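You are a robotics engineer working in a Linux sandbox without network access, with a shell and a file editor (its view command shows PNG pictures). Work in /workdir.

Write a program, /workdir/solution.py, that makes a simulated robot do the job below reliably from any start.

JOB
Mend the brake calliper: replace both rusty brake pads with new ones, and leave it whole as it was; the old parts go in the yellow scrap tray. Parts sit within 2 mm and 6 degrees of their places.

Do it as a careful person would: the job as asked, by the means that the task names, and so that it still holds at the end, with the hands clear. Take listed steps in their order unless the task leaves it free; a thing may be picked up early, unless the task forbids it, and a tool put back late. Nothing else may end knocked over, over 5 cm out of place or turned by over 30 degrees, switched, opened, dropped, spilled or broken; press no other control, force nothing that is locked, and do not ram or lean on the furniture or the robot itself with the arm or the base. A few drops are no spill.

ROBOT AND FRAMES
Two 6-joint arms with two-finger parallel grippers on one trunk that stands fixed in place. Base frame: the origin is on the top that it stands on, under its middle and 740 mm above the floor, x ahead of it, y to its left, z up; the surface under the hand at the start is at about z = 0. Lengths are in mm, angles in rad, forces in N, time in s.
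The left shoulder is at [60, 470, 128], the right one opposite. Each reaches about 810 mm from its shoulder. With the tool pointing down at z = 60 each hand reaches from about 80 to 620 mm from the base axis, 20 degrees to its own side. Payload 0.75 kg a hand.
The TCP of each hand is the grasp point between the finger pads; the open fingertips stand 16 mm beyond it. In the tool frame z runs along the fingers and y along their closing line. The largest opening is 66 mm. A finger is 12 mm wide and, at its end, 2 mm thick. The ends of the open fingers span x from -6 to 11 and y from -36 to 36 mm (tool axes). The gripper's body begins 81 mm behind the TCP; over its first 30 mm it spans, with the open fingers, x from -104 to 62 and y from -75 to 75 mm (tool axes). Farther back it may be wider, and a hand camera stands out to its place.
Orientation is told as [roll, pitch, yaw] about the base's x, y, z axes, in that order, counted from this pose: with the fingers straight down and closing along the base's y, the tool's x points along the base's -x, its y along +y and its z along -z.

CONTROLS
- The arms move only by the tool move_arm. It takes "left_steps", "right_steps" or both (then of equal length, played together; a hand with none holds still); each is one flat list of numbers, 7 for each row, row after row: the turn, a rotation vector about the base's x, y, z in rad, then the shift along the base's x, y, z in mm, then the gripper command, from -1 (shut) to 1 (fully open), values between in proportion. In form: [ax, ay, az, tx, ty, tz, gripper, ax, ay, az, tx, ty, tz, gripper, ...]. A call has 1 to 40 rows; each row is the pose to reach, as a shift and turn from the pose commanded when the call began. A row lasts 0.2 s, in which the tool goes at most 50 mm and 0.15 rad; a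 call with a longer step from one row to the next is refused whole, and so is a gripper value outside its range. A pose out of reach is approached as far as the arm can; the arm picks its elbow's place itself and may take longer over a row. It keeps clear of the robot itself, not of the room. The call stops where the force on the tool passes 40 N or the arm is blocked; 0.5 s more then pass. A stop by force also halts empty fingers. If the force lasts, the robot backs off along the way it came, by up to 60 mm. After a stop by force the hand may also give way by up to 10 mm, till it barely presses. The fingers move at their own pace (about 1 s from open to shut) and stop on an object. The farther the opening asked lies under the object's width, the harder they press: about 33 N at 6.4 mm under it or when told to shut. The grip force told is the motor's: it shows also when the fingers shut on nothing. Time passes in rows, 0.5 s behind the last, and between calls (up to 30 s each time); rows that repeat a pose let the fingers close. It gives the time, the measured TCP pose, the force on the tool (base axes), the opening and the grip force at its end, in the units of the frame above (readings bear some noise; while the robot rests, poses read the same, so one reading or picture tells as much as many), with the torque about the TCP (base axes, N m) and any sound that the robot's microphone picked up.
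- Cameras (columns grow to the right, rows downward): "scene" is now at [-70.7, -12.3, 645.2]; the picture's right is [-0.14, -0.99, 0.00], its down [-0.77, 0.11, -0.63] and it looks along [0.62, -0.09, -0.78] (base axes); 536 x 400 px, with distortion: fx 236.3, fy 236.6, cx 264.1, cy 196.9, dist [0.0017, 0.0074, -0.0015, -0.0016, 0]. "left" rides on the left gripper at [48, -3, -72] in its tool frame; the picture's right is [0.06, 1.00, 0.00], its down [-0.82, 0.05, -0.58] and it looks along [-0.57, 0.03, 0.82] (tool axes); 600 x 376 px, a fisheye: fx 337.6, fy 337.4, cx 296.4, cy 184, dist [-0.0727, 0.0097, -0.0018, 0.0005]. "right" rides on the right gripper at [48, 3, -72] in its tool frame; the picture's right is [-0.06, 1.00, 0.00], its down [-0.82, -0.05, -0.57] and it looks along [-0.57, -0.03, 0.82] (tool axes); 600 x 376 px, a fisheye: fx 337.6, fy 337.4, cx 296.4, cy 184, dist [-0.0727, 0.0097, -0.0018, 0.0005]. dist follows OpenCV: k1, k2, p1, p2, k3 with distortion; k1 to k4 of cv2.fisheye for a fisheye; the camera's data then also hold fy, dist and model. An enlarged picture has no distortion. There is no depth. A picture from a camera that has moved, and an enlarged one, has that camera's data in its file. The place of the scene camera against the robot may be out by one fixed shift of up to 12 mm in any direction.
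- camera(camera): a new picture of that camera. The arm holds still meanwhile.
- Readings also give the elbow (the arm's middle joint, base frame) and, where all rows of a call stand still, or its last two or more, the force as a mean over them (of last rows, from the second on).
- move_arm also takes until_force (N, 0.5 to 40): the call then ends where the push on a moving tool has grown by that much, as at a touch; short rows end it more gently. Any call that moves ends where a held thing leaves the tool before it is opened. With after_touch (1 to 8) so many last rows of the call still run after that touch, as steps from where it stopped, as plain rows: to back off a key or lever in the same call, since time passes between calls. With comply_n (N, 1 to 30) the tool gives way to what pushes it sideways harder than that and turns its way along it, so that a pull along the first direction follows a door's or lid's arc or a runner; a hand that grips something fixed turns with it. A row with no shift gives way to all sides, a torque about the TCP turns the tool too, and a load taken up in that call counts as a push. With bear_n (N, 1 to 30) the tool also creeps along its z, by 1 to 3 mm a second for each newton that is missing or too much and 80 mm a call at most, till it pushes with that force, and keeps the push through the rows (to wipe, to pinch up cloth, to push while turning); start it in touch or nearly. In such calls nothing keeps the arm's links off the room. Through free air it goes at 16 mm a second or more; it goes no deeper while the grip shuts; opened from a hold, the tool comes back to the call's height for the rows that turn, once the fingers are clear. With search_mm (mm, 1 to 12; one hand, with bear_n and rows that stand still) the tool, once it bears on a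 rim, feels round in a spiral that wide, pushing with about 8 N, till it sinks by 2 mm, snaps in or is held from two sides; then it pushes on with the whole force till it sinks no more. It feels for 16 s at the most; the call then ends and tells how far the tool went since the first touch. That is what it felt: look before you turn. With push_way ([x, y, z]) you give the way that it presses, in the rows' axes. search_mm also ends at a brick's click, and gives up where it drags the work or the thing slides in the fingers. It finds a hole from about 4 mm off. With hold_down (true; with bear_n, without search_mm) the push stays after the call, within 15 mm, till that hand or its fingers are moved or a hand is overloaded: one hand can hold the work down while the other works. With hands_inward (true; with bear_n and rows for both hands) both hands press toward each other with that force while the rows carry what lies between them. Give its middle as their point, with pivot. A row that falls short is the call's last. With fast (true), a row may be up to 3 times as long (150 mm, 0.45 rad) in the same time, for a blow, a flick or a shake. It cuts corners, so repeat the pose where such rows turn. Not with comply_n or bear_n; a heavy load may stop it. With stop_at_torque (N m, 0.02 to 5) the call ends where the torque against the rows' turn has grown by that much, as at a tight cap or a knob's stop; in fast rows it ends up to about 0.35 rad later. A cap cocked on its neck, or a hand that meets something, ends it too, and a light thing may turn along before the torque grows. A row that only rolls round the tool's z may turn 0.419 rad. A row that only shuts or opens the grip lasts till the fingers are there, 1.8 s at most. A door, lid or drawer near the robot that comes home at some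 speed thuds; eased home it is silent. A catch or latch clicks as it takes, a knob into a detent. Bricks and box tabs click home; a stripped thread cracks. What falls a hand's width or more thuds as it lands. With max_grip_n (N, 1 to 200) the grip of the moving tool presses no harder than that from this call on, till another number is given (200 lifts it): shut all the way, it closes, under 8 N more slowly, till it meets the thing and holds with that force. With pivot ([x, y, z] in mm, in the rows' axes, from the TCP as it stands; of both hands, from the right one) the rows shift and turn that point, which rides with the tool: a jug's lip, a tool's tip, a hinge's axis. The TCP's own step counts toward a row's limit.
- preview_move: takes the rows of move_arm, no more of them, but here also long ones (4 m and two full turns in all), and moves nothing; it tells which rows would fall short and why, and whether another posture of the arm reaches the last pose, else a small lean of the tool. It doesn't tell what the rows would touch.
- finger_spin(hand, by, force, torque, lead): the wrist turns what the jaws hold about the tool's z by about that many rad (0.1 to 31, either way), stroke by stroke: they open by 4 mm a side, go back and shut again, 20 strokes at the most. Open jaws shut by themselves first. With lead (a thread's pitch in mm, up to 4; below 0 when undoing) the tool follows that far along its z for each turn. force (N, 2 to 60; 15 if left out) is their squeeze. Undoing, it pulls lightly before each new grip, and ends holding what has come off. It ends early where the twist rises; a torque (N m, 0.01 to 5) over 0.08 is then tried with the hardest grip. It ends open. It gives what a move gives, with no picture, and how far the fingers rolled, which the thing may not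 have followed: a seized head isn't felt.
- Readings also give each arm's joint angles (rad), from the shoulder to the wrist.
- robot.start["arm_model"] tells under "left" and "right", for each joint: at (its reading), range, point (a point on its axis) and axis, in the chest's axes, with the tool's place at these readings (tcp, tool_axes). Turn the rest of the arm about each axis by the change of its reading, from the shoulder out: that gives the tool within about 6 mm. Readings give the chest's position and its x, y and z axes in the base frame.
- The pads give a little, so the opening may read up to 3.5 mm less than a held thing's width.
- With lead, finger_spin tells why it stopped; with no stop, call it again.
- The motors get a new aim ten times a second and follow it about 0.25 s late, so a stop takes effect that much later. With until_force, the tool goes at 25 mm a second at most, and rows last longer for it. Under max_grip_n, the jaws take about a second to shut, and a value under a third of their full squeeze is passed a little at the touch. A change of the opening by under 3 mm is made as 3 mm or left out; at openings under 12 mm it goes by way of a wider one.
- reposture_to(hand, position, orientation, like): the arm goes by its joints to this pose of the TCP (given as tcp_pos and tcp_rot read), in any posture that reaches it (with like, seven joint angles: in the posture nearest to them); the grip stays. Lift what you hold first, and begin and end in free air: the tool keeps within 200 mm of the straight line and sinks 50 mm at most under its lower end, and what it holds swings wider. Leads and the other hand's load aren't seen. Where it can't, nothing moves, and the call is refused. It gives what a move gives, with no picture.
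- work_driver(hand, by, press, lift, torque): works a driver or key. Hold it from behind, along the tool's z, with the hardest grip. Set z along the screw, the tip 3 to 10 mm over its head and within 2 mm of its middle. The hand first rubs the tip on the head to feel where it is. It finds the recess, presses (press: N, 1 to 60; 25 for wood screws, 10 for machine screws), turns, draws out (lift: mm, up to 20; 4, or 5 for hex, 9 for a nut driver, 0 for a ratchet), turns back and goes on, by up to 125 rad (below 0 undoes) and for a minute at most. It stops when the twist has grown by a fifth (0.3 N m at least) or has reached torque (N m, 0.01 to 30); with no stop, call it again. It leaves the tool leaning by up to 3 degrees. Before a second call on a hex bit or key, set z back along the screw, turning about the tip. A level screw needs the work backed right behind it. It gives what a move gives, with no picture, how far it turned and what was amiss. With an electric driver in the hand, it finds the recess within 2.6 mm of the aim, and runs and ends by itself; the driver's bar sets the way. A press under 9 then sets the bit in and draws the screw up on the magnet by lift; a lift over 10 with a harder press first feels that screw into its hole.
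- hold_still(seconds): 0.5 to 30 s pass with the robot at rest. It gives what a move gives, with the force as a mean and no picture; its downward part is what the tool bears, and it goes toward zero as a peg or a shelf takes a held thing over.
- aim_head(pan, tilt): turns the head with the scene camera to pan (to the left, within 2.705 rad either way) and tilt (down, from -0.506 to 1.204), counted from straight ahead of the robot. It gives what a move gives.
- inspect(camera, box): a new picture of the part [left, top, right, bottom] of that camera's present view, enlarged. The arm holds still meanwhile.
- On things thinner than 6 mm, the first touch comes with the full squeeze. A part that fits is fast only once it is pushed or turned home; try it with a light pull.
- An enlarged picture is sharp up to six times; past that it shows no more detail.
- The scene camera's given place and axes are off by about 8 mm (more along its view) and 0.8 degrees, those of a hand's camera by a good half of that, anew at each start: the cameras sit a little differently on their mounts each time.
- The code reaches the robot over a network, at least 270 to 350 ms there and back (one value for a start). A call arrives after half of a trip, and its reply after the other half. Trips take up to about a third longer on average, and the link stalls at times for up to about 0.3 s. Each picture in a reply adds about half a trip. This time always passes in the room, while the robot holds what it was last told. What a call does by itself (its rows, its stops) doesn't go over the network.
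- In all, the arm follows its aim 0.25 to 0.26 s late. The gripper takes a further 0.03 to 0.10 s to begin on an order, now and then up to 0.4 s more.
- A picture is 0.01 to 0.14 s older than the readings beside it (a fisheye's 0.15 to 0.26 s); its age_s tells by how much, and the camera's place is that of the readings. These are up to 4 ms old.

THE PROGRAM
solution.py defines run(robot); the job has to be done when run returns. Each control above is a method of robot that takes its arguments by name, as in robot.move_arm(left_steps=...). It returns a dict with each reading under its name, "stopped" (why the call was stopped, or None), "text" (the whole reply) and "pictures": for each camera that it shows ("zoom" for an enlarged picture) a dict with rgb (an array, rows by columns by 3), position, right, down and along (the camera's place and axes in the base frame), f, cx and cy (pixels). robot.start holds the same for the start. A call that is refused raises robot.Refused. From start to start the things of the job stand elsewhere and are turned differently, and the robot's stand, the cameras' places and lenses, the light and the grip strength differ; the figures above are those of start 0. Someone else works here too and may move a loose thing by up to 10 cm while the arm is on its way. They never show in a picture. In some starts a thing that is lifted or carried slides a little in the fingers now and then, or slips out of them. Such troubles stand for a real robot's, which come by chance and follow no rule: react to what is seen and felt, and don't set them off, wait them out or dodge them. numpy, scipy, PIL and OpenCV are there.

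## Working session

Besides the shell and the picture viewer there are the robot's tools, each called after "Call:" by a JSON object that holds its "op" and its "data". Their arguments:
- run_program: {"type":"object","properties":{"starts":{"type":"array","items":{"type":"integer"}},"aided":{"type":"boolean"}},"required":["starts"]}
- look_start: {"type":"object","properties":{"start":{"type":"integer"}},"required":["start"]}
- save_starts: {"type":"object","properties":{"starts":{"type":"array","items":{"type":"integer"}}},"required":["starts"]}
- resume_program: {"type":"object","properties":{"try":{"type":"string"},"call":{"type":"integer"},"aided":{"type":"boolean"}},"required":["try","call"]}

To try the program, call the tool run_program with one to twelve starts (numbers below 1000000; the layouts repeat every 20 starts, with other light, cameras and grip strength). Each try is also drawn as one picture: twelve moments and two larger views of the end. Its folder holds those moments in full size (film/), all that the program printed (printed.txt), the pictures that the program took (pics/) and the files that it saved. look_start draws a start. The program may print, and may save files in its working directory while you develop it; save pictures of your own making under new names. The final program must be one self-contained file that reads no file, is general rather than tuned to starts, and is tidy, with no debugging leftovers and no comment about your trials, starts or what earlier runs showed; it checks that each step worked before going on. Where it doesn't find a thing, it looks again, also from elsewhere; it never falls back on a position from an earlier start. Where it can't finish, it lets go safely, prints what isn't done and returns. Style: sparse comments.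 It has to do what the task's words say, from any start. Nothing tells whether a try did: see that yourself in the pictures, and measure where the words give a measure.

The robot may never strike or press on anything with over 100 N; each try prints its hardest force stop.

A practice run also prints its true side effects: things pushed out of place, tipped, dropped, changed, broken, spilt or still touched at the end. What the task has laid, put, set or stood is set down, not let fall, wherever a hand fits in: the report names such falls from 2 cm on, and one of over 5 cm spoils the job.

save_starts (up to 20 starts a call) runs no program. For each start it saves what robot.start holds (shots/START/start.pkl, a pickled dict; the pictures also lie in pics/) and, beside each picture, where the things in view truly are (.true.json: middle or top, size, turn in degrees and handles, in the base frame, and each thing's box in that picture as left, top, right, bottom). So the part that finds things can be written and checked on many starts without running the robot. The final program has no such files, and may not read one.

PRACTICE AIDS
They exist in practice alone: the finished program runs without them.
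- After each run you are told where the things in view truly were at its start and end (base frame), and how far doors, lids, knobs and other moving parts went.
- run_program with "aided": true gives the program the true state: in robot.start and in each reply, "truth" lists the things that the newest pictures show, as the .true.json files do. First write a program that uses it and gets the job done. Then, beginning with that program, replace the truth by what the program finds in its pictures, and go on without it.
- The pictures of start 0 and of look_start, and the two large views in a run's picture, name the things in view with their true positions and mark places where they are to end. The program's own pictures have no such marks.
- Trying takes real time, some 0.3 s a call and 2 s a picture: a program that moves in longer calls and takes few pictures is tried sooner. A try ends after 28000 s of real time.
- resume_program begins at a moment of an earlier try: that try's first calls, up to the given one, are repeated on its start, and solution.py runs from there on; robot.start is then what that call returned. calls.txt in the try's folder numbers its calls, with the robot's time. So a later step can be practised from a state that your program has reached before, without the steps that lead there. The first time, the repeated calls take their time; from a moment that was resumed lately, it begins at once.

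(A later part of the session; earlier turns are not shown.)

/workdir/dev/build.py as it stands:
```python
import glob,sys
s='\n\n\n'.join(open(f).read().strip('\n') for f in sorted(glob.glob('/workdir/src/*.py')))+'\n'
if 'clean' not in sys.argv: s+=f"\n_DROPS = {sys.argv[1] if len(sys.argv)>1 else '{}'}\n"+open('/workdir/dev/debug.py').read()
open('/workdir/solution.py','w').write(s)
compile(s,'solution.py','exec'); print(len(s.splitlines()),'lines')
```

```bash
cd /workdir && python3 dev/build.py && wc -l solution.py src/*.py && cat src/60_job.py
```

```text
1531 lines
  1531 solution.py
   140 src/10_geometry.py
    73 src/20_models.py
   256 src/30_vision.py
   205 src/40_arm.py
   171 src/50_bench.py
   576 src/60_job.py
  2952 total
# ---------------------------------------------------------------- the job

CLEAR, SINK = 140, 4


def raised(pose, height):
    return shift(Z * height) @ pose


def level(pose, point, axis, facing=None):
    """A level frame at a part's point, with that axis of the part; its y is turned to the side `facing`."""
    T = shift(apply(pose, point)) @ turn(Z * (np.arctan2(pose[1, axis], pose[0, axis]) - axis * np.pi / 2))
    return T if facing is None or T[:3, 1] @ facing > 0 else T @ HALF_TURN


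def reachable(arm, places, holds):
    holds = [hold for hold in holds if all(arm.reaches(T @ hold) for T in places)]
    if not holds:
        raise Trouble(f'the work is out of the {arm.side} hand\'s reach')
    return holds


def leaning(*degrees):
    return [upright(lean) for lean in rad(degrees)]


def near(A, B, distance, angle):
    """Compares two poses of a pad at its middle."""
    error = offset(A @ shift(NEW_PAD.middle), B @ shift(NEW_PAD.middle))
    return norm(error[:3]) < distance and norm(error[3:]) < angle


class Job(Bench):
    def station(self, arm, x, y, z):
        """A level frame that turns the arm's camera to its own side."""
        return shift(x, y, z) @ turn(Z * np.pi * (arm is self.left))

    def park(self, arm, aside=0):
        self.fly(arm, self.station(arm, 230, (430 + aside) * arm.outward, 200) @ upright())

    def choose(self, arm):
        for other in self.arms:
            if other is not arm and other.pose[1, 3] * other.outward < 370:
                self.park(other)
        return arm

    def fly(self, arm, goal):
        here, q = arm.pose, arm.posture(goal)
        way = [raised(T, max(CLEAR - T[2, 3], 0)) for T in (here, goal)]
        if q is not None and abs(q[5] - arm.q[5]) > 2:
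            # The wrist may have to roll the long way round.
            way.insert(1, frame(arm.forward((q + arm.q) / 2)[0][:3, :3], (way[0] + way[1])[:3, 3] / 2))
        far = norm(offset(here, goal)[:2]) > 25 or norm(offset(here, goal)[5]) > 0.5
        arm.move(*[T for T in way if far and not any(np.allclose(T, end) for end in (here, goal))], goal)

    # -- looking

    def hover(self, arm, place, distance):
        """Bring the hand's camera over a place; False if it can't get there."""
        T = self.station(arm, *place)
        views = [T @ hold @ shift(0.3 * distance, 0, -distance) for hold in leaning(0, 10, 20)]
        view = next(filter(arm.reaches, views), None) if place[0] > 50 else None
        if view is not None:
            arm.grip = arm.grip if self.carried(arm) else 1.0
            self.fly(self.choose(arm), view)
        return view is not None

    def viewpoints(self):
        yield self.head
        for arm in self.arms:
            self.park(arm)
        yield self.head
        for arm in self.arms:
            for y in (200, 0, 350):
                if self.hover(arm, (230, y * arm.outward, 0), 260):
                    yield arm

    def find(self, fixture):
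        if not fixture.known and not any(self.spot(eye, fixture) for eye in self.viewpoints()):
            raise Trouble(f'the {fixture.name} was not found')

    def hiding_places(self, part):
        last = apply(part.last, part.body.middle) * [1, 1, 0]
        yield last
        for arm in self.arms:
            self.park(arm)
        pic = self.head.look(last + box(-200, 200, -200, 200, 0, 0))
        places = traces(pic, part.colour, self.scene(pic))
        yield from sorted(places[:8], key=lambda place: norm(place - last))[:4]
        yield from (last + 110 * way for way in (X, Y, -Y, -X))

    def locate(self, arm, part):
        """Look for a part that is not where it was, with either hand; False if it isn't seen."""
        if part.known:
            return True
        for place in self.hiding_places(part):
            for eye in (arm, *(other for other in self.arms if other is not arm)):
                if self.hover(eye, place, 150) and self.make_out(eye, part, place):
                    return True
        return False

    def survey(self, arm, place):
        """A picture of a place on the bench; the fixtures around it are refitted."""
        pic = arm.look(place * (1, 1, 0) + box(-70, 70, -70, 70, 0, 60))
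        for fixture in self.fixtures:
            if fixture.known and norm(fixture.pose[:2, 3] - place[:2]) < 60 + fixture.body.corners.max():
                self.track(arm, pic, fixture)
        return pic

    def make_out(self, arm, part, place, again=True):
        pic, pose = self.survey(arm, place), None
        if part is self.pin and self.threaded(part.last):
            pose = self.measure(pic, part, part.last, [self.calliper.pose @ PIN_SEAT])
        pose = self.sight(pic, part, place) if pose is None else pose
        if pose is None:
            return False
        middle = apply(pose, part.body.middle) * (1, 1, 0)
        if again and norm(middle - place) > 45 and self.hover(arm, middle, 150):
            return self.make_out(arm, part, middle, False)
        part.put(self.support(part, pose), pose)
        return True

    def support(self, part, pose):
        """The fixture in which a part at this pose sits, if any."""
        if part is self.pin:
            return self.calliper if self.threaded(pose) else None
        if self.tray.known and np.all(np.abs(apply(inv(self.tray.pose) @ pose, part.body.points)) < (68, 90, 65)):
            return self.tray
        for fixture, slots in ((self.calliper, PAD_SEATS), (self.stand, STAND_SLOTS)):
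            if fixture.known and any(near(pose, fixture.pose @ slot, 6, 0.3) for slot in slots):
                return fixture
        return None

    def check_part(self, arm, part, pic=None):
        pin = part is self.pin
        guesses = [part.pose @ (turn(Y * np.pi / 6) if pin else shift(0, 3.6, 0) @ HALF_TURN)]
        if part.on is arm:
            swings = (0.3, -0.3, 0.6, -0.6, 0.9, -0.9, 1.2, -1.2, 1.5, -1.5)
            guesses += [arm.pose @ T @ part.at for T in (shift(0, 0, -5), *(turn(Y * a) for a in swings))]
        if pic is None or pin:
            pic = arm.look(part.corners())
        pose = self.measure(pic, part, part.pose, guesses)
        if pose is None:
            raise Lost(part)
        if pin and self.threaded(part.pose):
            # Depth is poorly seen on the head alone, but the holes let the pin only slide and roll.
            eye, axis = pic.pose[:3, 3], part.pose[:3, 1]
            ways = np.c_[axis, eye - apply(pose, HEAD)]
            slid = np.linalg.lstsq(ways, eye - apply(part.pose, HEAD), rcond=None)[0][0]
            pose = part.pose @ shift(0, slid, 0) @ turn(Y * rotvec(inv(part.pose) @ pose)[1])
        if pin and part.on is not self.calliper:
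            # The head looks the same every sixth of a turn.
            up = (-arm.pose[:3, 2] if part.on is arm else Z) @ pose[:3, :3]
            roll = np.arctan2(-up[0], up[2]) - np.pi / 12 * self.roll_side()
            pose = pose @ turn(Y * -np.pi / 3 * np.round(roll * 3 / np.pi))
        part.put(part.on, pose)

    def observe(self, arm, fixture, *parts):
        if fixture is None and parts[0].on is None:
            self.survey(arm, parts[0].corners().mean(0))
        pic = arm.look(np.vstack([t.corners() for t in (fixture, *parts) if t]))
        if fixture and not self.track(arm, pic, fixture):
            raise Lost(fixture)
        for part in parts:
            self.check_part(arm, part, pic)

    # -- handling

    def line_up(self, arm, goal, fixture, *parts, within=0.8, point=(0, 0, 0), speed=30):
        for _ in range(6):
            arm.settle(goal(), within, point, speed)
            self.observe(arm, fixture, *parts)
            if norm(apply(goal(), point) - apply(arm.pose, point)) < 1.5 * within:
                return
        raise Trouble(f'the {arm.side} hand could not be lined up')

    def grasp(self, arm, part, goal, width):
        fixture = part.on
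        arm.grip = (width + (13 if fixture else 10)) / 33 - 1
        self.fly(self.choose(arm), raised(goal(), 50))
        self.line_up(arm, lambda: raised(goal(), 50), fixture, part, within=6)
        self.line_up(arm, lambda: raised(goal(), 22), fixture, part, within=1.5, speed=10)
        try:
            self.line_up(arm, lambda: raised(goal(), 0 if fixture else 2 * SINK), fixture, part, speed=5)
        except Blocked:
            # This deep, the fingers are round the part and touch what it lies on.
            if norm(offset(arm.pose, goal())[:3]) > 5:
                raise
            arm.move(raised(arm.pose, 2), speed=2)
        if not fixture:
            arm.press(goal, -Z, 7, step=3)
        pose = part.pose
        arm.open(0)
        if abs(arm.opening - width) > max(3, width / 4):
            raise Trouble(f'the {part.name} was not gripped')
        part.put(arm, pose)
        self.observe(arm, fixture, part)

    def lift(self, arm, part, height):
        top = raised(arm.pose, height)
        if arm.press(lambda: top, Z, 14, step=10) > 5:
            raise Trouble(f'the {part.name} does not come out')

    def release(self, arm, part, fixture, rise):
        pose = part.pose
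        arm.open(arm.opening + 12)
        part.put(fixture, pose)
        arm.move(raised(arm.pose, rise), speed=10)

    def lay(self, arm, part, fixture, spot):
        """Set the held part down on spot(), as flat as the hand's lean allows."""
        def goal(height, hold):
            T = spot() @ hold @ part.at
            toppled, lowest = T[:2, 3] + 25 * unit(T[:2, 2]), apply(T, part.body.points)[:, 2].min()
            return shift(spot()[:3, 3] - np.r_[toppled, lowest - height]) @ spot() @ hold

        def merit(hold):
            # A pad that is let go too upright stays standing on its edge.
            slope = (hold @ part.at)[2, 1]
            flat = -abs(slope) if part is self.pin else abs(slope + 0.09)
            return flat + 0.1 * min(self.room(hand_model(), goal(0, hold), part), 8)

        holds = reachable(arm, [raised(spot(), height) for height in (10, 50)], leaning(*range(-20, 41, 10)))
        hold = max(holds, key=merit)
        self.fly(arm, goal(70, hold))
        self.line_up(arm, lambda: goal(70, hold), fixture, part, within=8)
        arm.settle(goal(15, hold), 3, speed=15)
        arm.press(lambda: goal(-4 if fixture else -10, hold), -Z, 2, step=4)
        self.release(arm, part, fixture, 50)
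        part.lose()

    # -- parts that have fallen

    def lay_aside(self, part, taker):
        """Set a held part down on a free spot of the bench, where the taker reaches it."""
        def reached(place):
            return all(arm.reaches(raised(self.station(arm, *place), 30) @ hold)
                       for arm in {part.on, taker} for hold in leaning(0, 20))

        def space(place):
            return min(55, *(body.gap(apply(inv(T), [place + 5 * Z])) for body, T in self.obstacles(part)))

        grid = [(x, y * taker.outward, 0) for y in [*range(0, 340, 20), *range(-20, -200, -20)]
                for x in [*range(20, -150, -20), 40, 60]]
        places = [place for place in self.calliper.pose[:3, 3] * (1, 1, 0) + grid if place[0] > 120
                  and norm(place) > 170 and all(norm((place - arm.points[1])[:2]) > 290 for arm in self.arms)]
        place = next(filter(reached, sorted(places, key=space, reverse=True)), None)
        if place is None:
            raise Trouble(f'there is no place for the {part.name}')
        spot = self.station(part.on, *place)
        self.lay(self.choose(part.on), part, None, lambda: spot)

    def pick_up(self, taker, part):
        """Take a stray part, by its ear or head if the fingers have room there, and with the taker if it can."""
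        def goal(grip, side, hold):
            pose, (point, across, _) = part.pose, grips[grip]
            x = side * unit(np.cross(pose[:3, 1], Z) if part is self.pin else pose[:3, :3] @ across)
            y = unit(np.cross(Z, x))
            return frame(np.c_[x, y, np.cross(x, y)], apply(pose, point)) @ hold

        # To bring a part to its seat, the hand's camera has to be at the end that has the head or the ear.
        grips, end = (PIN_GRIPS, -part.pose[:3, 1]) if part is self.pin else (PAD_GRIPS, part.pose[:3, 2])
        back = max(t.corners()[:, 0].max() for t in self.fixtures if t.known) + 70
        holds = [turn(Z * yaw) @ hold for yaw in (0, -0.2, 0.2) for hold in leaning(12, 0, 25, -12, -25)]
        options = []
        for grip, hold, side in product(range(len(grips)), holds, (1, -1)):
            T, hand = goal(grip, side, hold), hand_model(grips[grip][2] + 10)
            backwards = T[:3, 0] @ end < -0.45
            if T[2, 2] > -0.75 or backwards and grip == 0:
                continue
            room = min(1.5, *(self.room(hand, raised(T, height), part) for height in (3, 20)))
            beyond = max(apply(T, hand.points)[:, 0].max() - back, 0)
            for arm in self.arms:
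                if room > -5 and all(arm.reaches(raised(T, height)) for height in (0, 60, CLEAR - T[2, 3])):
                    cost = (grip > 0) + 0.5 * backwards + 2 * (arm is not taker) + 1.2 * part.tried.count((arm, grip))
                    options.append((room - cost - 0.03 * beyond, arm, grip, side, hold))
        if not options:
            raise Trouble(f'the {part.name} cannot be got at')
        _, arm, grip, side, hold = max(options, key=lambda option: option[0])
        part.tried.append((arm, grip))
        self.grasp(arm, part, lambda: raised(goal(grip, side, hold), -SINK), grips[grip][2])
        part.tried.clear()

        def headroom(way):
            return min(body.gap(apply(inv(T) @ shift(way + Z * height) @ part.pose, part.body.points))
                       for body, T in self.obstacles(part) for height in (15, 25, 35, 45))
        if headroom(0) < 2:
            way = max((30 * unit(way * (1, 1, 0)) for way in (end, part.pose[:3, 3] - self.calliper.pose[:3, 3])),
                      key=headroom)
            arm.move(raised(arm.pose, 5), shift(way + Z * 8) @ arm.pose, speed=4)
        self.lift(arm, part, 56)
        self.observe(arm, None, part)

    def straighten(self, arm, pad, seat):
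        """Swing a pad upright between the fingers: hook its lower edge under the housing and wipe it up the side."""
        def hold_at(flipped):
            over = level(self.calliper.pose @ seat, EAR, 0, -Y if flipped else Y)
            return reachable(arm, [over, raised(over, 61)], leaning(10, 15, 20, 25, 30, 0, -10, -20, -30))[0]

        def goal(y, z, swing=0):
            T = hold @ turn(Y * swing) @ pad.at
            edge = apply(T, pad.body.points[pad.body.points[:, 2] < 3]).max(0)
            return self.calliper.pose @ shift(-T[0, 3], y - edge[1], z - edge[2]) @ hold

        hold, up = hold_at(False), hold_at((upright() @ pad.at)[0, 0] * seat[0, 0] < 0)[2, :3]
        swing = np.arctan2(np.cross(pad.at[:3, 2], up)[1], pad.at[:3, 2] @ up)
        if swing < 0 or goal(-32, 28)[2, 3] < 15 or pad.tried.count('swing') > 1:
            return
        pad.tried.append('swing')
        self.fly(self.choose(arm), goal(-40, 80))
        self.line_up(arm, lambda: goal(-40, 80), self.calliper, pad, within=4)
        self.line_up(arm, lambda: goal(-32, 28), self.calliper, pad, within=1.2, speed=8)
        hooked = goal(-21.5, 28)
        arm.move(hooked, raised(hooked, max(52 - hooked[2, 3], 0)), goal(-25, 50, swing + 0.15), speed=2.5)
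        pad.at = turn(Y * swing) @ pad.at
        arm.move(shift(-Y * 10) @ arm.pose, shift(0, -14, 50) @ arm.pose, speed=8)
        self.observe(arm, self.calliper, pad)

    def retrieve(self, arm, part, seat=None):
        """See that a part sits in a fixture, or else is held by this arm so that it can be brought to the seat."""
        def by_handle():
            return part.on is arm and norm(apply(part.at, HEAD if part is self.pin else EAR)) < 12

        def fit_to_go():
            if seat is None:
                return part.on is arm
            hand = self.calliper.pose @ seat @ inv(part.at)
            reached = all(arm.posture(raised(hand, height), 0.02) is not None for height in (0, 60))
            return by_handle() and hand[2, 2] < -0.72 and reached

        for _ in range(5):
            for _ in range(2):
                if part is not self.pin and by_handle() and not fit_to_go():
                    self.straighten(arm, part, seat)
            if part.on in self.arms and not fit_to_go():
                self.lay_aside(part, arm)
            if not self.locate(arm, part):
                raise Trouble(f'the {part.name} was not found')
            if part.on:
                return
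            self.pick_up(arm, part)
        raise Trouble(f'the {part.name} could not be picked up')

    # -- the pin

    def pin_out(self):
        return -(inv(self.calliper.pose @ PIN_SEAT) @ self.pin.pose)[1, 3]

    def threaded(self, pose):
        T = inv(self.calliper.pose @ PIN_SEAT) @ pose
        x, y, z = apply(T, POINT)
        return y > 2 and np.hypot(x, z) < 6 and T[1, 1] > 0.9

    def pin_goal(self, out):
        return self.calliper.pose @ PIN_SEAT @ shift(0, -out, 0) @ inv(self.pin.at)

    def slide_pin(self, out, limit):
        way = self.calliper.pose[:3, 1] * np.sign(self.pin_out() - out)
        return self.right.press(lambda: self.pin_goal(out), way, limit, lambda: self.check_part(self.right, self.pin),
                                until='snap')

    def roll_side(self):
        """The way that the pin is let tip onto a flat: the hand has to lean the other way to put it back."""
        return 1 if self.calliper.pose[0, 3] > 220 else -1

    def remove_pin(self):
        arm, pin = self.choose(self.right), self.pin
        self.find(self.rest)
        if not self.locate(arm, pin):
            raise Trouble('the pad pin was not found')
        if pin.on is self.calliper:
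            def head():
                return raised(level(self.calliper.pose @ PIN_SEAT, HEAD - Y * self.pin_out(), 1), -4.5)
            places = head(), raised(head(), 65), self.rest.pose @ PIN_ON_REST
            hold = reachable(arm, places, leaning(10, 5, 15, 20, 25))[0]
            self.grasp(arm, pin, lambda: head() @ hold, 12)
            if self.slide_pin(56, 34) > 4:
                raise Trouble('the pin does not come out')
            self.observe(arm, self.calliper, pin)
        if pin.on in self.arms or pin.pose[2, 3] > 30:
            self.retrieve(arm, pin, PIN_SEAT)
        if pin.on is not arm:
            return

        def goal(height):
            return raised(self.rest.pose @ PIN_ON_REST @ turn(Y * 0.1 * self.roll_side()) @ inv(pin.at), height)
        self.fly(self.choose(arm), shift(Y * 20) @ goal(70))
        self.observe(arm, self.rest, pin)
        self.line_up(arm, lambda: goal(30), self.rest, pin, within=4, speed=20)
        self.line_up(arm, lambda: goal(6), self.rest, pin, within=1.2, speed=6)
        arm.press(lambda: goal(-2), -Z, 3, step=3)
        self.release(arm, pin, self.rest, 30)
        pin.at = pin.at @ shift(2.8 * self.roll_side(), 0, -0.7) @ turn(Y * (np.pi / 6 - 0.1) * self.roll_side())
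        self.observe(arm, self.rest, pin)

    def fit_pin(self):
        arm, pin = self.right, self.pin
        self.find(self.rest)
        self.retrieve(self.choose(arm), pin, PIN_SEAT)
        if pin.on is self.rest:
            def head():
                return raised(level(pin.pose, HEAD, 1), -3.2)
            seat = self.calliper.pose @ PIN_SEAT @ inv(pin.pose) @ head()
            hold = reachable(arm, [seat, raised(seat, 65), head()], leaning(10, 5, 15, 20, 25))[0]
            self.grasp(arm, pin, lambda: head() @ hold, 12)
            arm.move(raised(arm.pose, 20), speed=8)
        if pin.on is arm:
            self.fly(self.choose(arm), raised(self.pin_goal(64), 20))
            for out, within in ((60, 2), (51, 0.6)):
                self.line_up(arm, lambda: self.pin_goal(out), self.calliper, pin, within=within,
                             point=apply(pin.at, POINT), speed=8)
            if self.slide_pin(32, 8) > 2:
                raise Trouble('the pin does not enter its hole')
            self.observe(arm, self.calliper, pin)
            self.slide_pin(-2.5, 32)
            self.observe(arm, self.calliper, pin)
            self.release(arm, pin, self.calliper, 30)
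            self.observe(arm, self.calliper, pin)
        if self.pin_out() > 1:
            self.push_pin()
        if self.pin_out() > 1.5:
            raise Trouble('the pin is not home')

    def push_pin(self):
        """Press on the pin's head with the side of the shut fingers."""
        arm = self.right

        def behind(out):
            return self.calliper.pose @ PIN_SEAT @ shift(0, -22 - out, -4)
        hold = reachable(arm, [behind(0), raised(behind(0), 30)], leaning(20, 15, 25, 10))[0]
        arm.grip = -1.0
        self.fly(arm, raised(behind(self.pin_out() + 6), 25) @ hold)
        for up, within in ((25, 2), (0, 1)):
            self.line_up(arm, lambda: raised(behind(self.pin_out() + 6), up) @ hold, self.calliper, within=within)
        arm.press(lambda: behind(-4) @ hold, self.calliper.pose[:3, 1], 32)
        out = max(-(inv(behind(0)) @ arm.pose)[1, 3], 0)
        self.pin.at = shift(Y * (self.pin_out() - out)) @ self.pin.at
        arm.move(behind(out + 8) @ hold, speed=4)
        arm.grip = -0.2
        arm.move(raised(behind(out - 10), 30) @ hold, speed=10)
        self.observe(arm, self.calliper, self.pin)

    # -- the pads

    def seated(self, pad, seat, within=2):
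        return pad.known and near(pad.pose, self.calliper.pose @ seat, within, rad(5))

    def draw_pad(self, arm, pad, *places):
        def ear():
            return raised(level(pad.pose, EAR, 0, -arm.outward * Y), -SINK)
        fixture = pad.on
        hold = reachable(arm, [ear(), raised(ear(), 65), *places], leaning(10, 15, 20, 25, 30))[0]
        self.grasp(arm, pad, lambda: ear() @ hold, 20)
        self.lift(arm, pad, 25 if fixture is self.stand else 56)
        self.observe(arm, fixture, pad)

    def scrap(self, pad):
        arm, tray = self.left, self.tray
        self.find(tray)
        if not self.locate(arm, pad):
            return
        self.retrieve(arm, pad)
        if pad.on is tray:
            return
        if pad.on is not arm:
            self.draw_pad(arm, pad)
        # From close by the tray's ends are out of view.
        if self.hover(arm, tray.pose[:3, 3], 150) and not self.track(arm, arm.look(), tray, 0.72):
            tray.lose()
            self.find(tray)
        y = 36 if pad is self.old[0] else -36
        self.lay(self.choose(arm), pad, tray, lambda: level(tray.pose, (0, 0, 4), 0, -Y) @ shift(0, y, 0))
        if self.locate(arm, pad) and pad.on is not tray:
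            raise Trouble('the rusty pad is not in the tray')

    def fit_pad(self, seat):
        arm, flip = self.right, seat @ inv(PAD_SEATS[0])
        self.find(self.stand)
        done = [pad for pad in self.new if pad.on is self.calliper and any(self.seated(pad, T) for T in PAD_SEATS)]
        if any(self.seated(pad, seat) for pad in done):
            return
        pad = max((pad for pad in self.new if pad not in done),
                  key=lambda pad: pad.pose[:3, 1] @ flip[:3, 1] if pad.on is self.stand else 2 + (pad.on is arm))
        self.retrieve(arm, pad, seat)
        if pad.on is not arm:
            self.draw_pad(arm, pad, raised(level(self.calliper.pose @ seat, EAR, 0, Y), 61))
            self.retrieve(arm, pad, seat)

        def goal(y, z):
            return self.calliper.pose @ flip @ shift(0, y, z) @ inv(pad.at)
        self.fly(self.choose(arm), goal(-9, 100))
        for y, z, within in ((-9, 100, 2.5), (-10.5, 71, 0.8)):
            self.line_up(arm, lambda: goal(y, z), self.calliper, pad, within=within, point=pad.at[:3, 3], speed=6)
        arm.press(lambda: goal(-10.6, 38.5), -Z, 11)
        self.observe(arm, self.calliper, pad)
        if self.seated(pad, seat, 3):
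            self.release(arm, pad, self.calliper, 30)
            self.observe(arm, self.calliper, pad)
        if pad.on is arm or not self.seated(pad, seat):
            raise Trouble('the new pad does not go into its seat')

    # -- the whole

    def recover(self, trouble):
        """Note what has been lost, and bring the hands up clear of the work."""
        for arm in self.arms:
            arm.read(self.robot.hold_still(seconds=1))
            for part in self.carried(arm):
                if arm.opening < 2:
                    part.lose()
            if self.pin.on is arm and self.threaded(self.pin.pose):
                if self.pin_out() < 24 or self.slide_pin(58, 12) > 6:
                    self.release(arm, self.pin, self.calliper, 30)
            if not self.carried(arm) and arm.grip < -0.9:
                arm.open(arm.opening + 12)
            if arm.pose[2, 3] < CLEAR:
                arm.move(raised(arm.pose, CLEAR - arm.pose[2, 3]), speed=8)
        thing = getattr(trouble, 'thing', None)
        if thing is self.calliper:
            if self.hover(self.right, thing.pose[:3, 3], 220):
                self.spot(self.right, thing)
        elif thing and thing.known and thing.on not in self.arms:
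            thing.lose()

    def persist(self, step, *args):
        trouble = None
        for _ in range(8):
            try:
                if trouble:
                    self.recover(trouble)
                return step(*args)
            except (Trouble, self.robot.Refused) as error:
                trouble = error
        raise Trouble(trouble)

    def prepare(self):
        for arm in self.arms:
            arm.grip = 0.0
            for aside in (0, 50, -50):
                self.park(arm, aside)
                if arm.calibrate(arm.look(apply(arm.pose, box(-15, 15, -35, 35, -20, 10)))):
                    break
        for fixture in self.fixtures:
            self.find(fixture)

    def mend(self):
        self.persist(self.prepare)
        self.persist(self.remove_pin)
        for pad in self.old[::-1]:
            self.persist(self.scrap, pad)
        for seat in PAD_SEATS[::-1]:
            self.persist(self.fit_pad, seat)
        self.persist(self.fit_pin)

    def withdraw(self):
        for arm in self.arms:
            for part in self.carried(arm):
                self.lay_aside(part, arm)
            self.park(arm)

    def undone(self):
        pads = all(any(pad.on is self.calliper and self.seated(pad, T) for pad in self.new) for T in PAD_SEATS)
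        pin = pads and self.pin.on is self.calliper and self.pin_out() < 1.5
        steps = {'rusty pads into the scrap tray': all(pad.on is self.tray for pad in self.old),
                 'new pads into the calliper': pads, 'pin back home': pin}
        return [step for step, done in steps.items() if not done]


def run(robot):
    job = Job(robot)
    for stage in (job.mend, lambda: job.persist(job.withdraw)):
        try:
            stage()
        except Trouble as trouble:
            print('Gave up:', trouble)
    print('Not done: ' + ', '.join(job.undone()) if job.undone() else 'Done.')
```

```bash
cd /workdir && cat src/40_arm.py src/50_bench.py
```

```text
# ---------------------------------------------------------------- arms

TIP = shift(3.5, 0, 16)
DOWN = frame(np.diag([-1.0, 1, -1]))
DEAD_BAND = np.array([4.5, 8.5, 6.8, 0.7, 0.7, 3.5]) / 1000
STIFFNESS = np.array([65, 200, 270, 80, 100, 12]) * 1000.0  # N mm / rad


class Trouble(Exception):
    pass


class Blocked(Trouble):
    pass


class Lost(Trouble):
    def __init__(self, thing):
        super().__init__(f'the {thing.name} is not where it was')
        self.thing = thing


def upright(lean=0.0):
    """Fingers down and closing along x, the hand leaning towards its camera on the -y side."""
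    return turn(X * lean) @ turn(Z * np.pi / 2) @ DOWN


class Head:
    """The head camera; `at` is the error of its place, as learnt from the hands' pictures."""

    def __init__(self, robot):
        self.robot, self.lens, self.at = robot, Picture(robot.start['pictures']['scene']), np.eye(4)
        self.tint = self.lens.tint()

    def look(self, points=None):
        points = points if points is None else apply(inv(self.at @ self.lens.pose), points)
        pic = shoot(self.robot, 'scene', self.lens, self.tint, points)
        pic.pose = self.at @ pic.pose
        return pic


class Arm:
    """Poses are those of the fingertips, corrected by the joint offsets learnt from the pictures."""

    def __init__(self, robot, side):
        self.robot, self.side, start = robot, side, robot.start
        model = start['arm_model'][side]
        chest = frame(np.transpose(start['chest axes']), start['chest position'])
        self.joints = [k for k, axis in enumerate(model['axis']) if np.any(axis)]
        self.zero, self.limits, points, axes = (np.array(model[key], float)[self.joints]
                                                for key in ('at', 'range', 'point', 'axis'))
        self.points, self.axes = apply(chest, points), unit(axes @ chest[:3, :3].T)
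        self.tool = chest @ frame(Rotation.from_matrix(np.transpose(model['tool_axes'])).as_matrix(), model['tcp'])
        self.bias, self.lag, self.strain, self.grip = np.zeros(6), np.zeros(6), np.zeros(6), 1.0
        self.read(start)
        self.lens = Picture(start['pictures'][side])
        self.tint = self.lens.tint()
        self.stated_mount = self.mount = inv(self.forward(self.q)[0]) @ self.lens.pose
        self.outward = 1 if side == 'left' else -1
        self.calibrate(self.lens)

    def forward(self, q):
        T, axes, points = np.eye(4), [], []
        for axis, point, R in zip(self.axes, self.points,
                                  Rotation.from_rotvec(self.axes * (q - self.zero)[:, None]).as_matrix()):
            axes.append(T[:3, :3] @ axis)
            points.append(apply(T, point))
            T = T @ frame(R, point - R @ point)
        T = T @ self.tool @ TIP
        return T, np.c_[np.cross(axes, T[:3, 3] - points), axes].T

    def solve(self, goal, q):
        for _ in range(60):
            T, J = self.forward(q)
            step = np.linalg.lstsq(J, offset(T, goal), rcond=None)[0]
            q = q + step * min(1, 0.3 / max(np.abs(step).max(), 1e-9))
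            if np.abs(step).max() < 1e-6:
                return q
        return None

    def posture(self, goal, margin=0.08):
        """Joint angles for a pose, or None if it is out of easy reach."""
        wrist = apply(goal, [0, 0, -216]) - self.points[1]
        waist = np.arctan2(wrist[1], wrist[0])
        roll = (waist - heading(goal @ DOWN) + np.pi) % (2 * np.pi) - np.pi
        q = self.solve(goal, np.array([-self.outward * waist, 0.3, 1.2, 0, 1.6, -self.outward * roll]))
        if q is None or q[2] < 0.4 or abs(q[3]) > 1.5 or q[4] < 0.35:
            return None
        return q if np.all((q > self.limits[:, 0] + margin) & (q < self.limits[:, 1] - margin)) else None

    def reaches(self, goal):
        """True if the pose can be reached, with some lean to spare either way."""
        return all(self.posture(goal @ turn(Y * error)) is not None for error in (-0.07, 0.07))

    def read(self, reply):
        def value(name):
            return reply[f'{self.side}_{name}']
        tcp = frame(Rotation.from_euler('xyz', value('tcp_rot')).as_matrix(), value('tcp_pos')) @ DOWN
        rough = np.array(value('joint angles'))[self.joints]
        fine = self.solve(tcp @ TIP, rough)
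        self.q = rough if fine is None else fine
        self.opening, self.force = value('grip_width'), np.array(value('wrist_force'))
        self.heard = str(reply.get('heard', ''))

    @property
    def pose(self):
        return self.forward(self.q + self.bias)[0]

    def send(self, poses, lags, learn):
        origin = self.forward(self.q + self.lag)[0] @ inv(TIP)
        rows = [np.r_[np.roll(offset(origin, self.forward(q + lag)[0] @ inv(TIP)), 3), self.grip]
                for q, lag in zip(poses, lags)]
        reply = self.robot.move_arm(**{self.side + '_steps': np.ravel(rows).tolist()})
        self.read(reply)
        if reply['stopped']:
            self.lag, self.strain = np.zeros(6), np.zeros(6)
            raise Trouble(reply['stopped'])
        self.lag = lags[-1] + poses[-1] - self.q
        self.lag += learn * (np.clip(self.lag, -DEAD_BAND, DEAD_BAND) - self.lag)

    def move(self, *goals, speed=30, eager=1.0, push=None):
        """Straight lines through the goals. Each joint's command leads by its friction and its share of the push."""
        here, q, lag, poses, lags = self.pose, self.q, self.lag, [], []
        slack = np.clip(lag - self.strain, -DEAD_BAND, DEAD_BAND)
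        strain = np.zeros(6) if push is None else push @ self.forward(q)[1][:3] / STIFFNESS
        for goal in goals:
            d = offset(here, goal)
            count = int(max(norm(d[:3]) / speed, norm(d[3:]) / 0.09, np.abs(slack + strain - lag).max() / 0.025)) + 1
            for k in range(1, count + 1):
                ahead = self.solve(nudge(here, d * k / count), q + self.bias)
                if ahead is None:
                    raise Trouble(f'the {self.side} hand cannot reach {goal[:3, 3].round()}')
                step, q = ahead - self.bias - q, ahead - self.bias
                slack = slack + (np.sign(step) * DEAD_BAND - slack) * eager * np.minimum(np.abs(step) / 0.002, 1)
                lag = lag + np.clip(slack + strain - lag, -0.04, 0.04)
                poses.append(q)
                lags.append(lag)
            here = goal
        self.strain = strain
        # A miss in free air is sag, and is made up for from then on; after a short move it is partly scatter.
        learn = 0 if push is not None else 1 if np.abs(q - self.q).max() > 0.15 else 0.6
        for k in range(0, len(poses), 40):
            self.send(poses[k:k + 40], lags[k:k + 40], learn)

    def settle(self, goal, within=0.8, point=(0, 0, 0), speed=30):
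        """Move until `point` of the hand is within so many mm of where the goal puts it."""
        for attempt in range(12):
            error = norm(apply(goal, point) - apply(self.pose, point))
            if error < within * (1 + attempt / 12) and norm(offset(self.pose, goal)[3:]) < within / 50:
                return
            if attempt and (self.force[2] > 14 or norm(self.force) > 27):
                raise Blocked(f'the {self.side} hand met something')
            self.move(goal, speed=speed, eager=max(1 - 0.2 * attempt, 0.4))

    def press(self, goal, way, limit, watch=None, step=5, until=None):
        """Advance along a line to goal(), pushing harder while held back. Returns the distance that is left."""
        def left():
            return (goal()[:3, 3] - self.pose[:3, 3]) @ way

        force, before, trim, ceiling = 0.0, left(), np.zeros(3), limit + 6
        for _ in range(40):
            if before < 0.5 or force > limit or self.force @ way < -32 or self.force[2] > ceiling:
                break
            aim = shift(way * (step - before)) @ goal()
            self.move(shift(trim) @ aim, speed=1.7, push=way * force)
            miss = (aim - self.pose)[:3, 3]
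            trim = np.clip(trim + 0.4 * (miss - way * (miss @ way)), -2.5, 2.5)
            if until and until in self.heard:
                break
            if watch and force > 7:
                watch()
            force, before = max(force + 0.8 * (step - before + left()), 0), left()
            if before < 4:
                limit = min(limit, force + 5)
        self.move(self.pose, push=np.zeros(3))
        return left()

    def open(self, width):
        self.grip = min(width / 33 - 1, 1)
        self.read(self.robot.move_arm(**{self.side + '_steps': ([0.0] * 6 + [self.grip]) * 2}))

    def camera(self, bias):
        return self.forward(self.q + bias)[0] @ self.mount

    def look(self, points=None):
        points = points if points is None else apply(inv(self.camera(self.bias)), points)
        pic = shoot(self.robot, self.side, self.lens, self.tint, points)
        pic.aim = inv(self.forward(self.q)[0] @ self.stated_mount) @ pic.pose
        pic.pose = self.camera(self.bias) @ pic.aim
        return pic

    def calibrate(self, pic):
        """Find the camera's true place on the hand from its view of the fingertips; True once two views agree."""
        tips, stated = finger_model(self.opening, BLACK), inv(self.stated_mount @ pic.aim)
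        fits = []
        for scale in (0.9, 1, 1.1):
            T = shift(apply(stated, tips.middle) * (scale - 1)) @ stated
            T = search(pic, tips, T, reach=14)[0]
            T = frame(stated[:3, :3], apply(T, tips.middle) - stated[:3, :3] @ tips.middle)
            fits.append(fit(pic, tips, T, (), (4, 2.5, 1.5, 0.8, 0.5), (10, 0.004), guess=stated))
        T, share, _ = max(fits, key=lambda f: f[1])
        before, self.mount = self.mount, inv(pic.aim @ T)
        return share > 0.55 and norm(offset(before, self.mount)[:3]) < 2.5


# ---------------------------------------------------------------- what is where

class Thing:
    def __init__(self, name, body, colour, on=None, at=None):
        self.name, self.body, self.colour, self.on, self.at = name, body, colour, on, at
        self.last, self.tried = None, []

    @property
    def known(self):
        return self.on.known if isinstance(self.on, Thing) else self.at is not None

    @property
    def pose(self):
        return self.at if self.on is None else self.on.pose @ self.at

    def put(self, on, pose):
        self.on, self.at = on, pose if on is None else inv(on.pose) @ pose

    def lose(self):
        self.last, self.on, self.at = self.pose, None, None

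    def corners(self):
        return apply(self.pose, self.body.corners)


class Bench:
    """Keeps the things' places and the arms' joint offsets in one Kalman filter."""

    def __init__(self, robot):
        self.robot, self.head = robot, Head(robot)
        self.left, self.right = self.arms = Arm(robot, 'left'), Arm(robot, 'right')
        self.tray, self.calliper = Thing('scrap tray', TRAY, YELLOW), Thing('calliper', CALLIPER, GOLD)
        self.stand, self.rest = Thing('pad stand', STAND, WOOD), Thing('pin rest', REST, WOOD)
        self.pin = Thing('pad pin', PIN, STEEL, self.calliper, PIN_SEAT)
        self.old = [Thing('rusty pad', OLD_PAD, RUST, self.calliper, T) for T in PAD_SEATS]
        self.new = [Thing('new pad', NEW_PAD, RED, self.stand, T) for T in STAND_SLOTS]
        self.fixtures, self.parts = [self.tray, self.calliper, self.stand, self.rest], [self.pin, *self.old, *self.new]
        self.slots = {item: slice(6 * k, 6 * k + 6) for k, item in enumerate([*self.arms, self.head, *self.fixtures])}
        self.covariance = np.diag(np.r_[np.tile(rad([1, 1, 1, 2.5, 2.5, 2.5]), 2), 15, 15, np.zeros(28)] ** 2)
        self.last_seen_from = {arm: arm.q for arm in self.arms}

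    def carried(self, holder):
        return [part for part in self.parts if part.on is holder]

    def scene(self, pic, without=()):
        bodies = [(t.body, t.pose) for t in self.fixtures + self.parts if t.known and t not in without]
        bodies += [(finger_model(arm.opening, MASK), arm.pose) for arm in self.arms]
        return [(body, inv(pic.pose) @ pose) for body, pose in bodies]

    def obstacles(self, part):
        return [(t.body, t.pose) for t in self.fixtures + self.parts if t.known and t is not part]

    def room(self, hand, pose, part):
        """How far a hand model keeps off the bench and all on it but the part."""
        return min(min(body.gap(apply(inv(T) @ pose, hand.points)), hand.gap(apply(inv(pose) @ T, body.points[::5])))
                   for body, T in [(BENCH, np.eye(4)), *self.obstacles(part)])

    def whole(self, thing):
        """What to look for: the stand is sought together with its pads."""
        parts = self.carried(thing) if thing is self.stand else []
        solids = [(apply(t.at, points), colour) for t in parts for points, colour in t.body.shape]
        return [thing, *parts], Body(thing.body.shape + solids) if parts else thing.body

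    def place(self, thing, pose, by_head=False):
        """Start afresh with a fixture; a place from the head camera shares that camera's error."""
        thing.put(None, pose)
        k, head, C = self.slots[thing], self.slots[self.head], self.covariance
        C[k] = C[head] * by_head
        C[:, k] = C[:, head] * by_head
        C[k, k] += np.diag([6 if by_head else 30] * 2 + [1.5, 0.002, 0.002, 0.15]) ** 2

    def spot(self, eye, thing):
        """Search a camera's view for a fixture."""
        (group, body), overview = self.whole(thing), eye.look()
        others = self.scene(overview, group)
        found = [search_level(overview, body, pose, rad(np.arange(0, 360, 30)), others)
                 for pose in blobs(overview, body, thing.colour, others)]
        for _, pose in sorted(found, key=lambda f: -f[0])[:3]:
            pic = eye.look(apply(pose, body.middle + 1.6 * (body.corners - body.middle)))
            others, fits = self.scene(pic, group), []
            for quarter in range(4):
                score, T = search_level(pic, body, pose, rad(np.arange(-40, 41, 10) + 90 * quarter), others, 14)
                T, share, _ = fit(pic, body, inv(pic.pose) @ T, others, (8, 6, 4, 2.5, 1.5), (15, 0.05))
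                fits.append((share + score, share, T))
            _, share, T = max(fits, key=lambda f: f[0])
            if share > 0.55:
                middle = on_level(pic, apply(T, body.middle), body.middle[2])
                pose = shift(middle) @ turn(Z * heading(pic.pose @ T)) @ shift(-body.middle)
                self.place(thing, pose, eye is self.head)
                return True
        return False

    def update(self, arm, pic, thing, seen, noise):
        a, t = self.slots[arm], self.slots[thing]
        self.covariance[a, a] += np.diag((0.006 * (arm.q - self.last_seen_from[arm])) ** 2 + 0.001 ** 2)
        self.last_seen_from[arm] = arm.q

        def miss(x):
            expected = inv(arm.camera(arm.bias + x[a]) @ pic.aim) @ nudge(thing.pose, x[t])
            return offset(np.eye(4), inv(expected @ centred) @ seen @ centred)

        centred = shift(self.whole(thing)[1].middle)
        x, noise = np.zeros(len(self.covariance)), 4 * noise + np.diag(np.repeat([0.2, 0.003], 3) ** 2)
        for _ in range(2):
            r, H = miss(x), np.zeros((6, len(x)))
            for k in np.r_[a, t]:
                H[:, k] = (r - miss(x + 1e-5 * np.eye(len(x))[k])) / 1e-5
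            gain = self.covariance @ H.T @ inv(H @ self.covariance @ H.T + noise)
            x = gain @ (r + H @ x)
        self.covariance -= gain @ H @ self.covariance
        for item, k in self.slots.items():
            if isinstance(item, Arm):
                item.bias = item.bias + x[k]
            elif item.at is not None:
                item.at = nudge(item.at, x[k])
        pic.pose = arm.camera(arm.bias) @ pic.aim

    def track(self, arm, pic, thing, least=0.36):
        """Refit a fixture in a hand's picture; False if it isn't about where it was."""
        group, body = self.whole(thing)
        others, expected = self.scene(pic, group), inv(pic.pose) @ thing.pose
        T, share, noise = fit(pic, body, expected, others, (3, 2, 1.2, 0.7, 0.5), (5, 0.04))
        for reach, enough in ((25, 0.6), (55, 0.45)):
            if share < enough:
                wide = search(pic, body, expected, others, reach)[0]
                wide = fit(pic, body, wide, others, (10, 7, 5, 3, 2, 1.2, 0.7, 0.5), (15, 0.08))
                T, share, noise = max((T, share, noise), (wide[0], wide[1] - 0.03, wide[2]), key=lambda f: f[1])
        moved = thing is not self.calliper and norm(offset(expected, T)[:3]) > 4
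        if share < max(least, 0.48 * moved):
            return False
        if moved:
            self.place(thing, thing.pose)
        self.update(arm, pic, thing, T, noise)
        return True

    def measure(self, pic, part, pose, guesses):
        """The refitted pose of a pad or the pin, from where it was or else from the guesses."""
        others, expected = self.scene(pic, [part, self.tray]), inv(pic.pose) @ pose
        sight, best = unit(apply(expected, part.body.middle)), (expected, 0.0)
        for depth in (0, -3, 3) if part is self.pin else (0,):
            T, share, _ = fit(pic, part.body, shift(sight * depth) @ expected, others, (3, 2, 1.2, 0.7, 0.5), (3, 0.05))
            best = max(best, (T, share - 0.01 * abs(depth)), key=lambda f: f[1])
        for guess in (pose, *guesses):
            if best[1] < 0.6:
                T = search(pic, part.body, inv(pic.pose) @ guess, others, 12, steps=17)[0]
                T, share, _ = fit(pic, part.body, T, others, (6, 4, 3, 2, 1.2, 0.7, 0.5), (8, 0.2))
                best = max(best, (T, share - 0.1), key=lambda f: f[1])
        still = part is not self.pin and norm(offset(expected, best[0])[:3]) < 2
        return pic.pose @ best[0] if best[1] > (0.32 if still else 0.42) else None

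    def sight(self, pic, part, place):
        """The pose of a part that lies anyhow near a place, or None."""
        if part is self.pin:
            step, spread, tilts = 10, (4, 0.03), [turn(X * -0.08) @ turn(Y * np.pi / 6)]
        else:
            step, spread, tilts = 20, (15, 0.3), [turn(X * a) for a in rad([90, -90, 50, -50, 125, -125, 0])]
        yaws = rad(np.arange(0, 360, step))
        attitudes = [turn(Z * yaw) @ T @ shift(-part.body.middle) for yaw in yaws for T in tilts]
        others, fits = self.scene(pic, [part, self.tray]), [(0, 0, None)]
        for trace in [p for p in traces(pic, part.colour, others) if norm((p - place)[:2]) < 110][:3]:
            found = [search(pic, part.body, inv(pic.pose) @ shift(trace) @ T, others, 30, 32, 25) for T in attitudes]
            for T, _ in sorted(found, key=lambda f: -f[1])[:len(found) // 6]:
                T, share, _ = fit(pic, part.body, T, others, (8, 6, 4, 3, 2, 1.2, 0.7, 0.5), spread)
                shown = pic.inside(pic.project(apply(T, outline(part.body, T, others)[0]))).sum()
                share *= min(2 * shown / max(len(outline(part.body, T, ())[0]), 1), 1)
                colour = search(pic, part.body, T, others, 1, steps=3)[1]
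                fits.append((share + (glint(pic, T) if part is self.pin else colour), share, pic.pose @ T))
        score, share, pose = max(fits, key=lambda f: f[0])
        return pose if share > 0.42 and score > 0.7 else None
```

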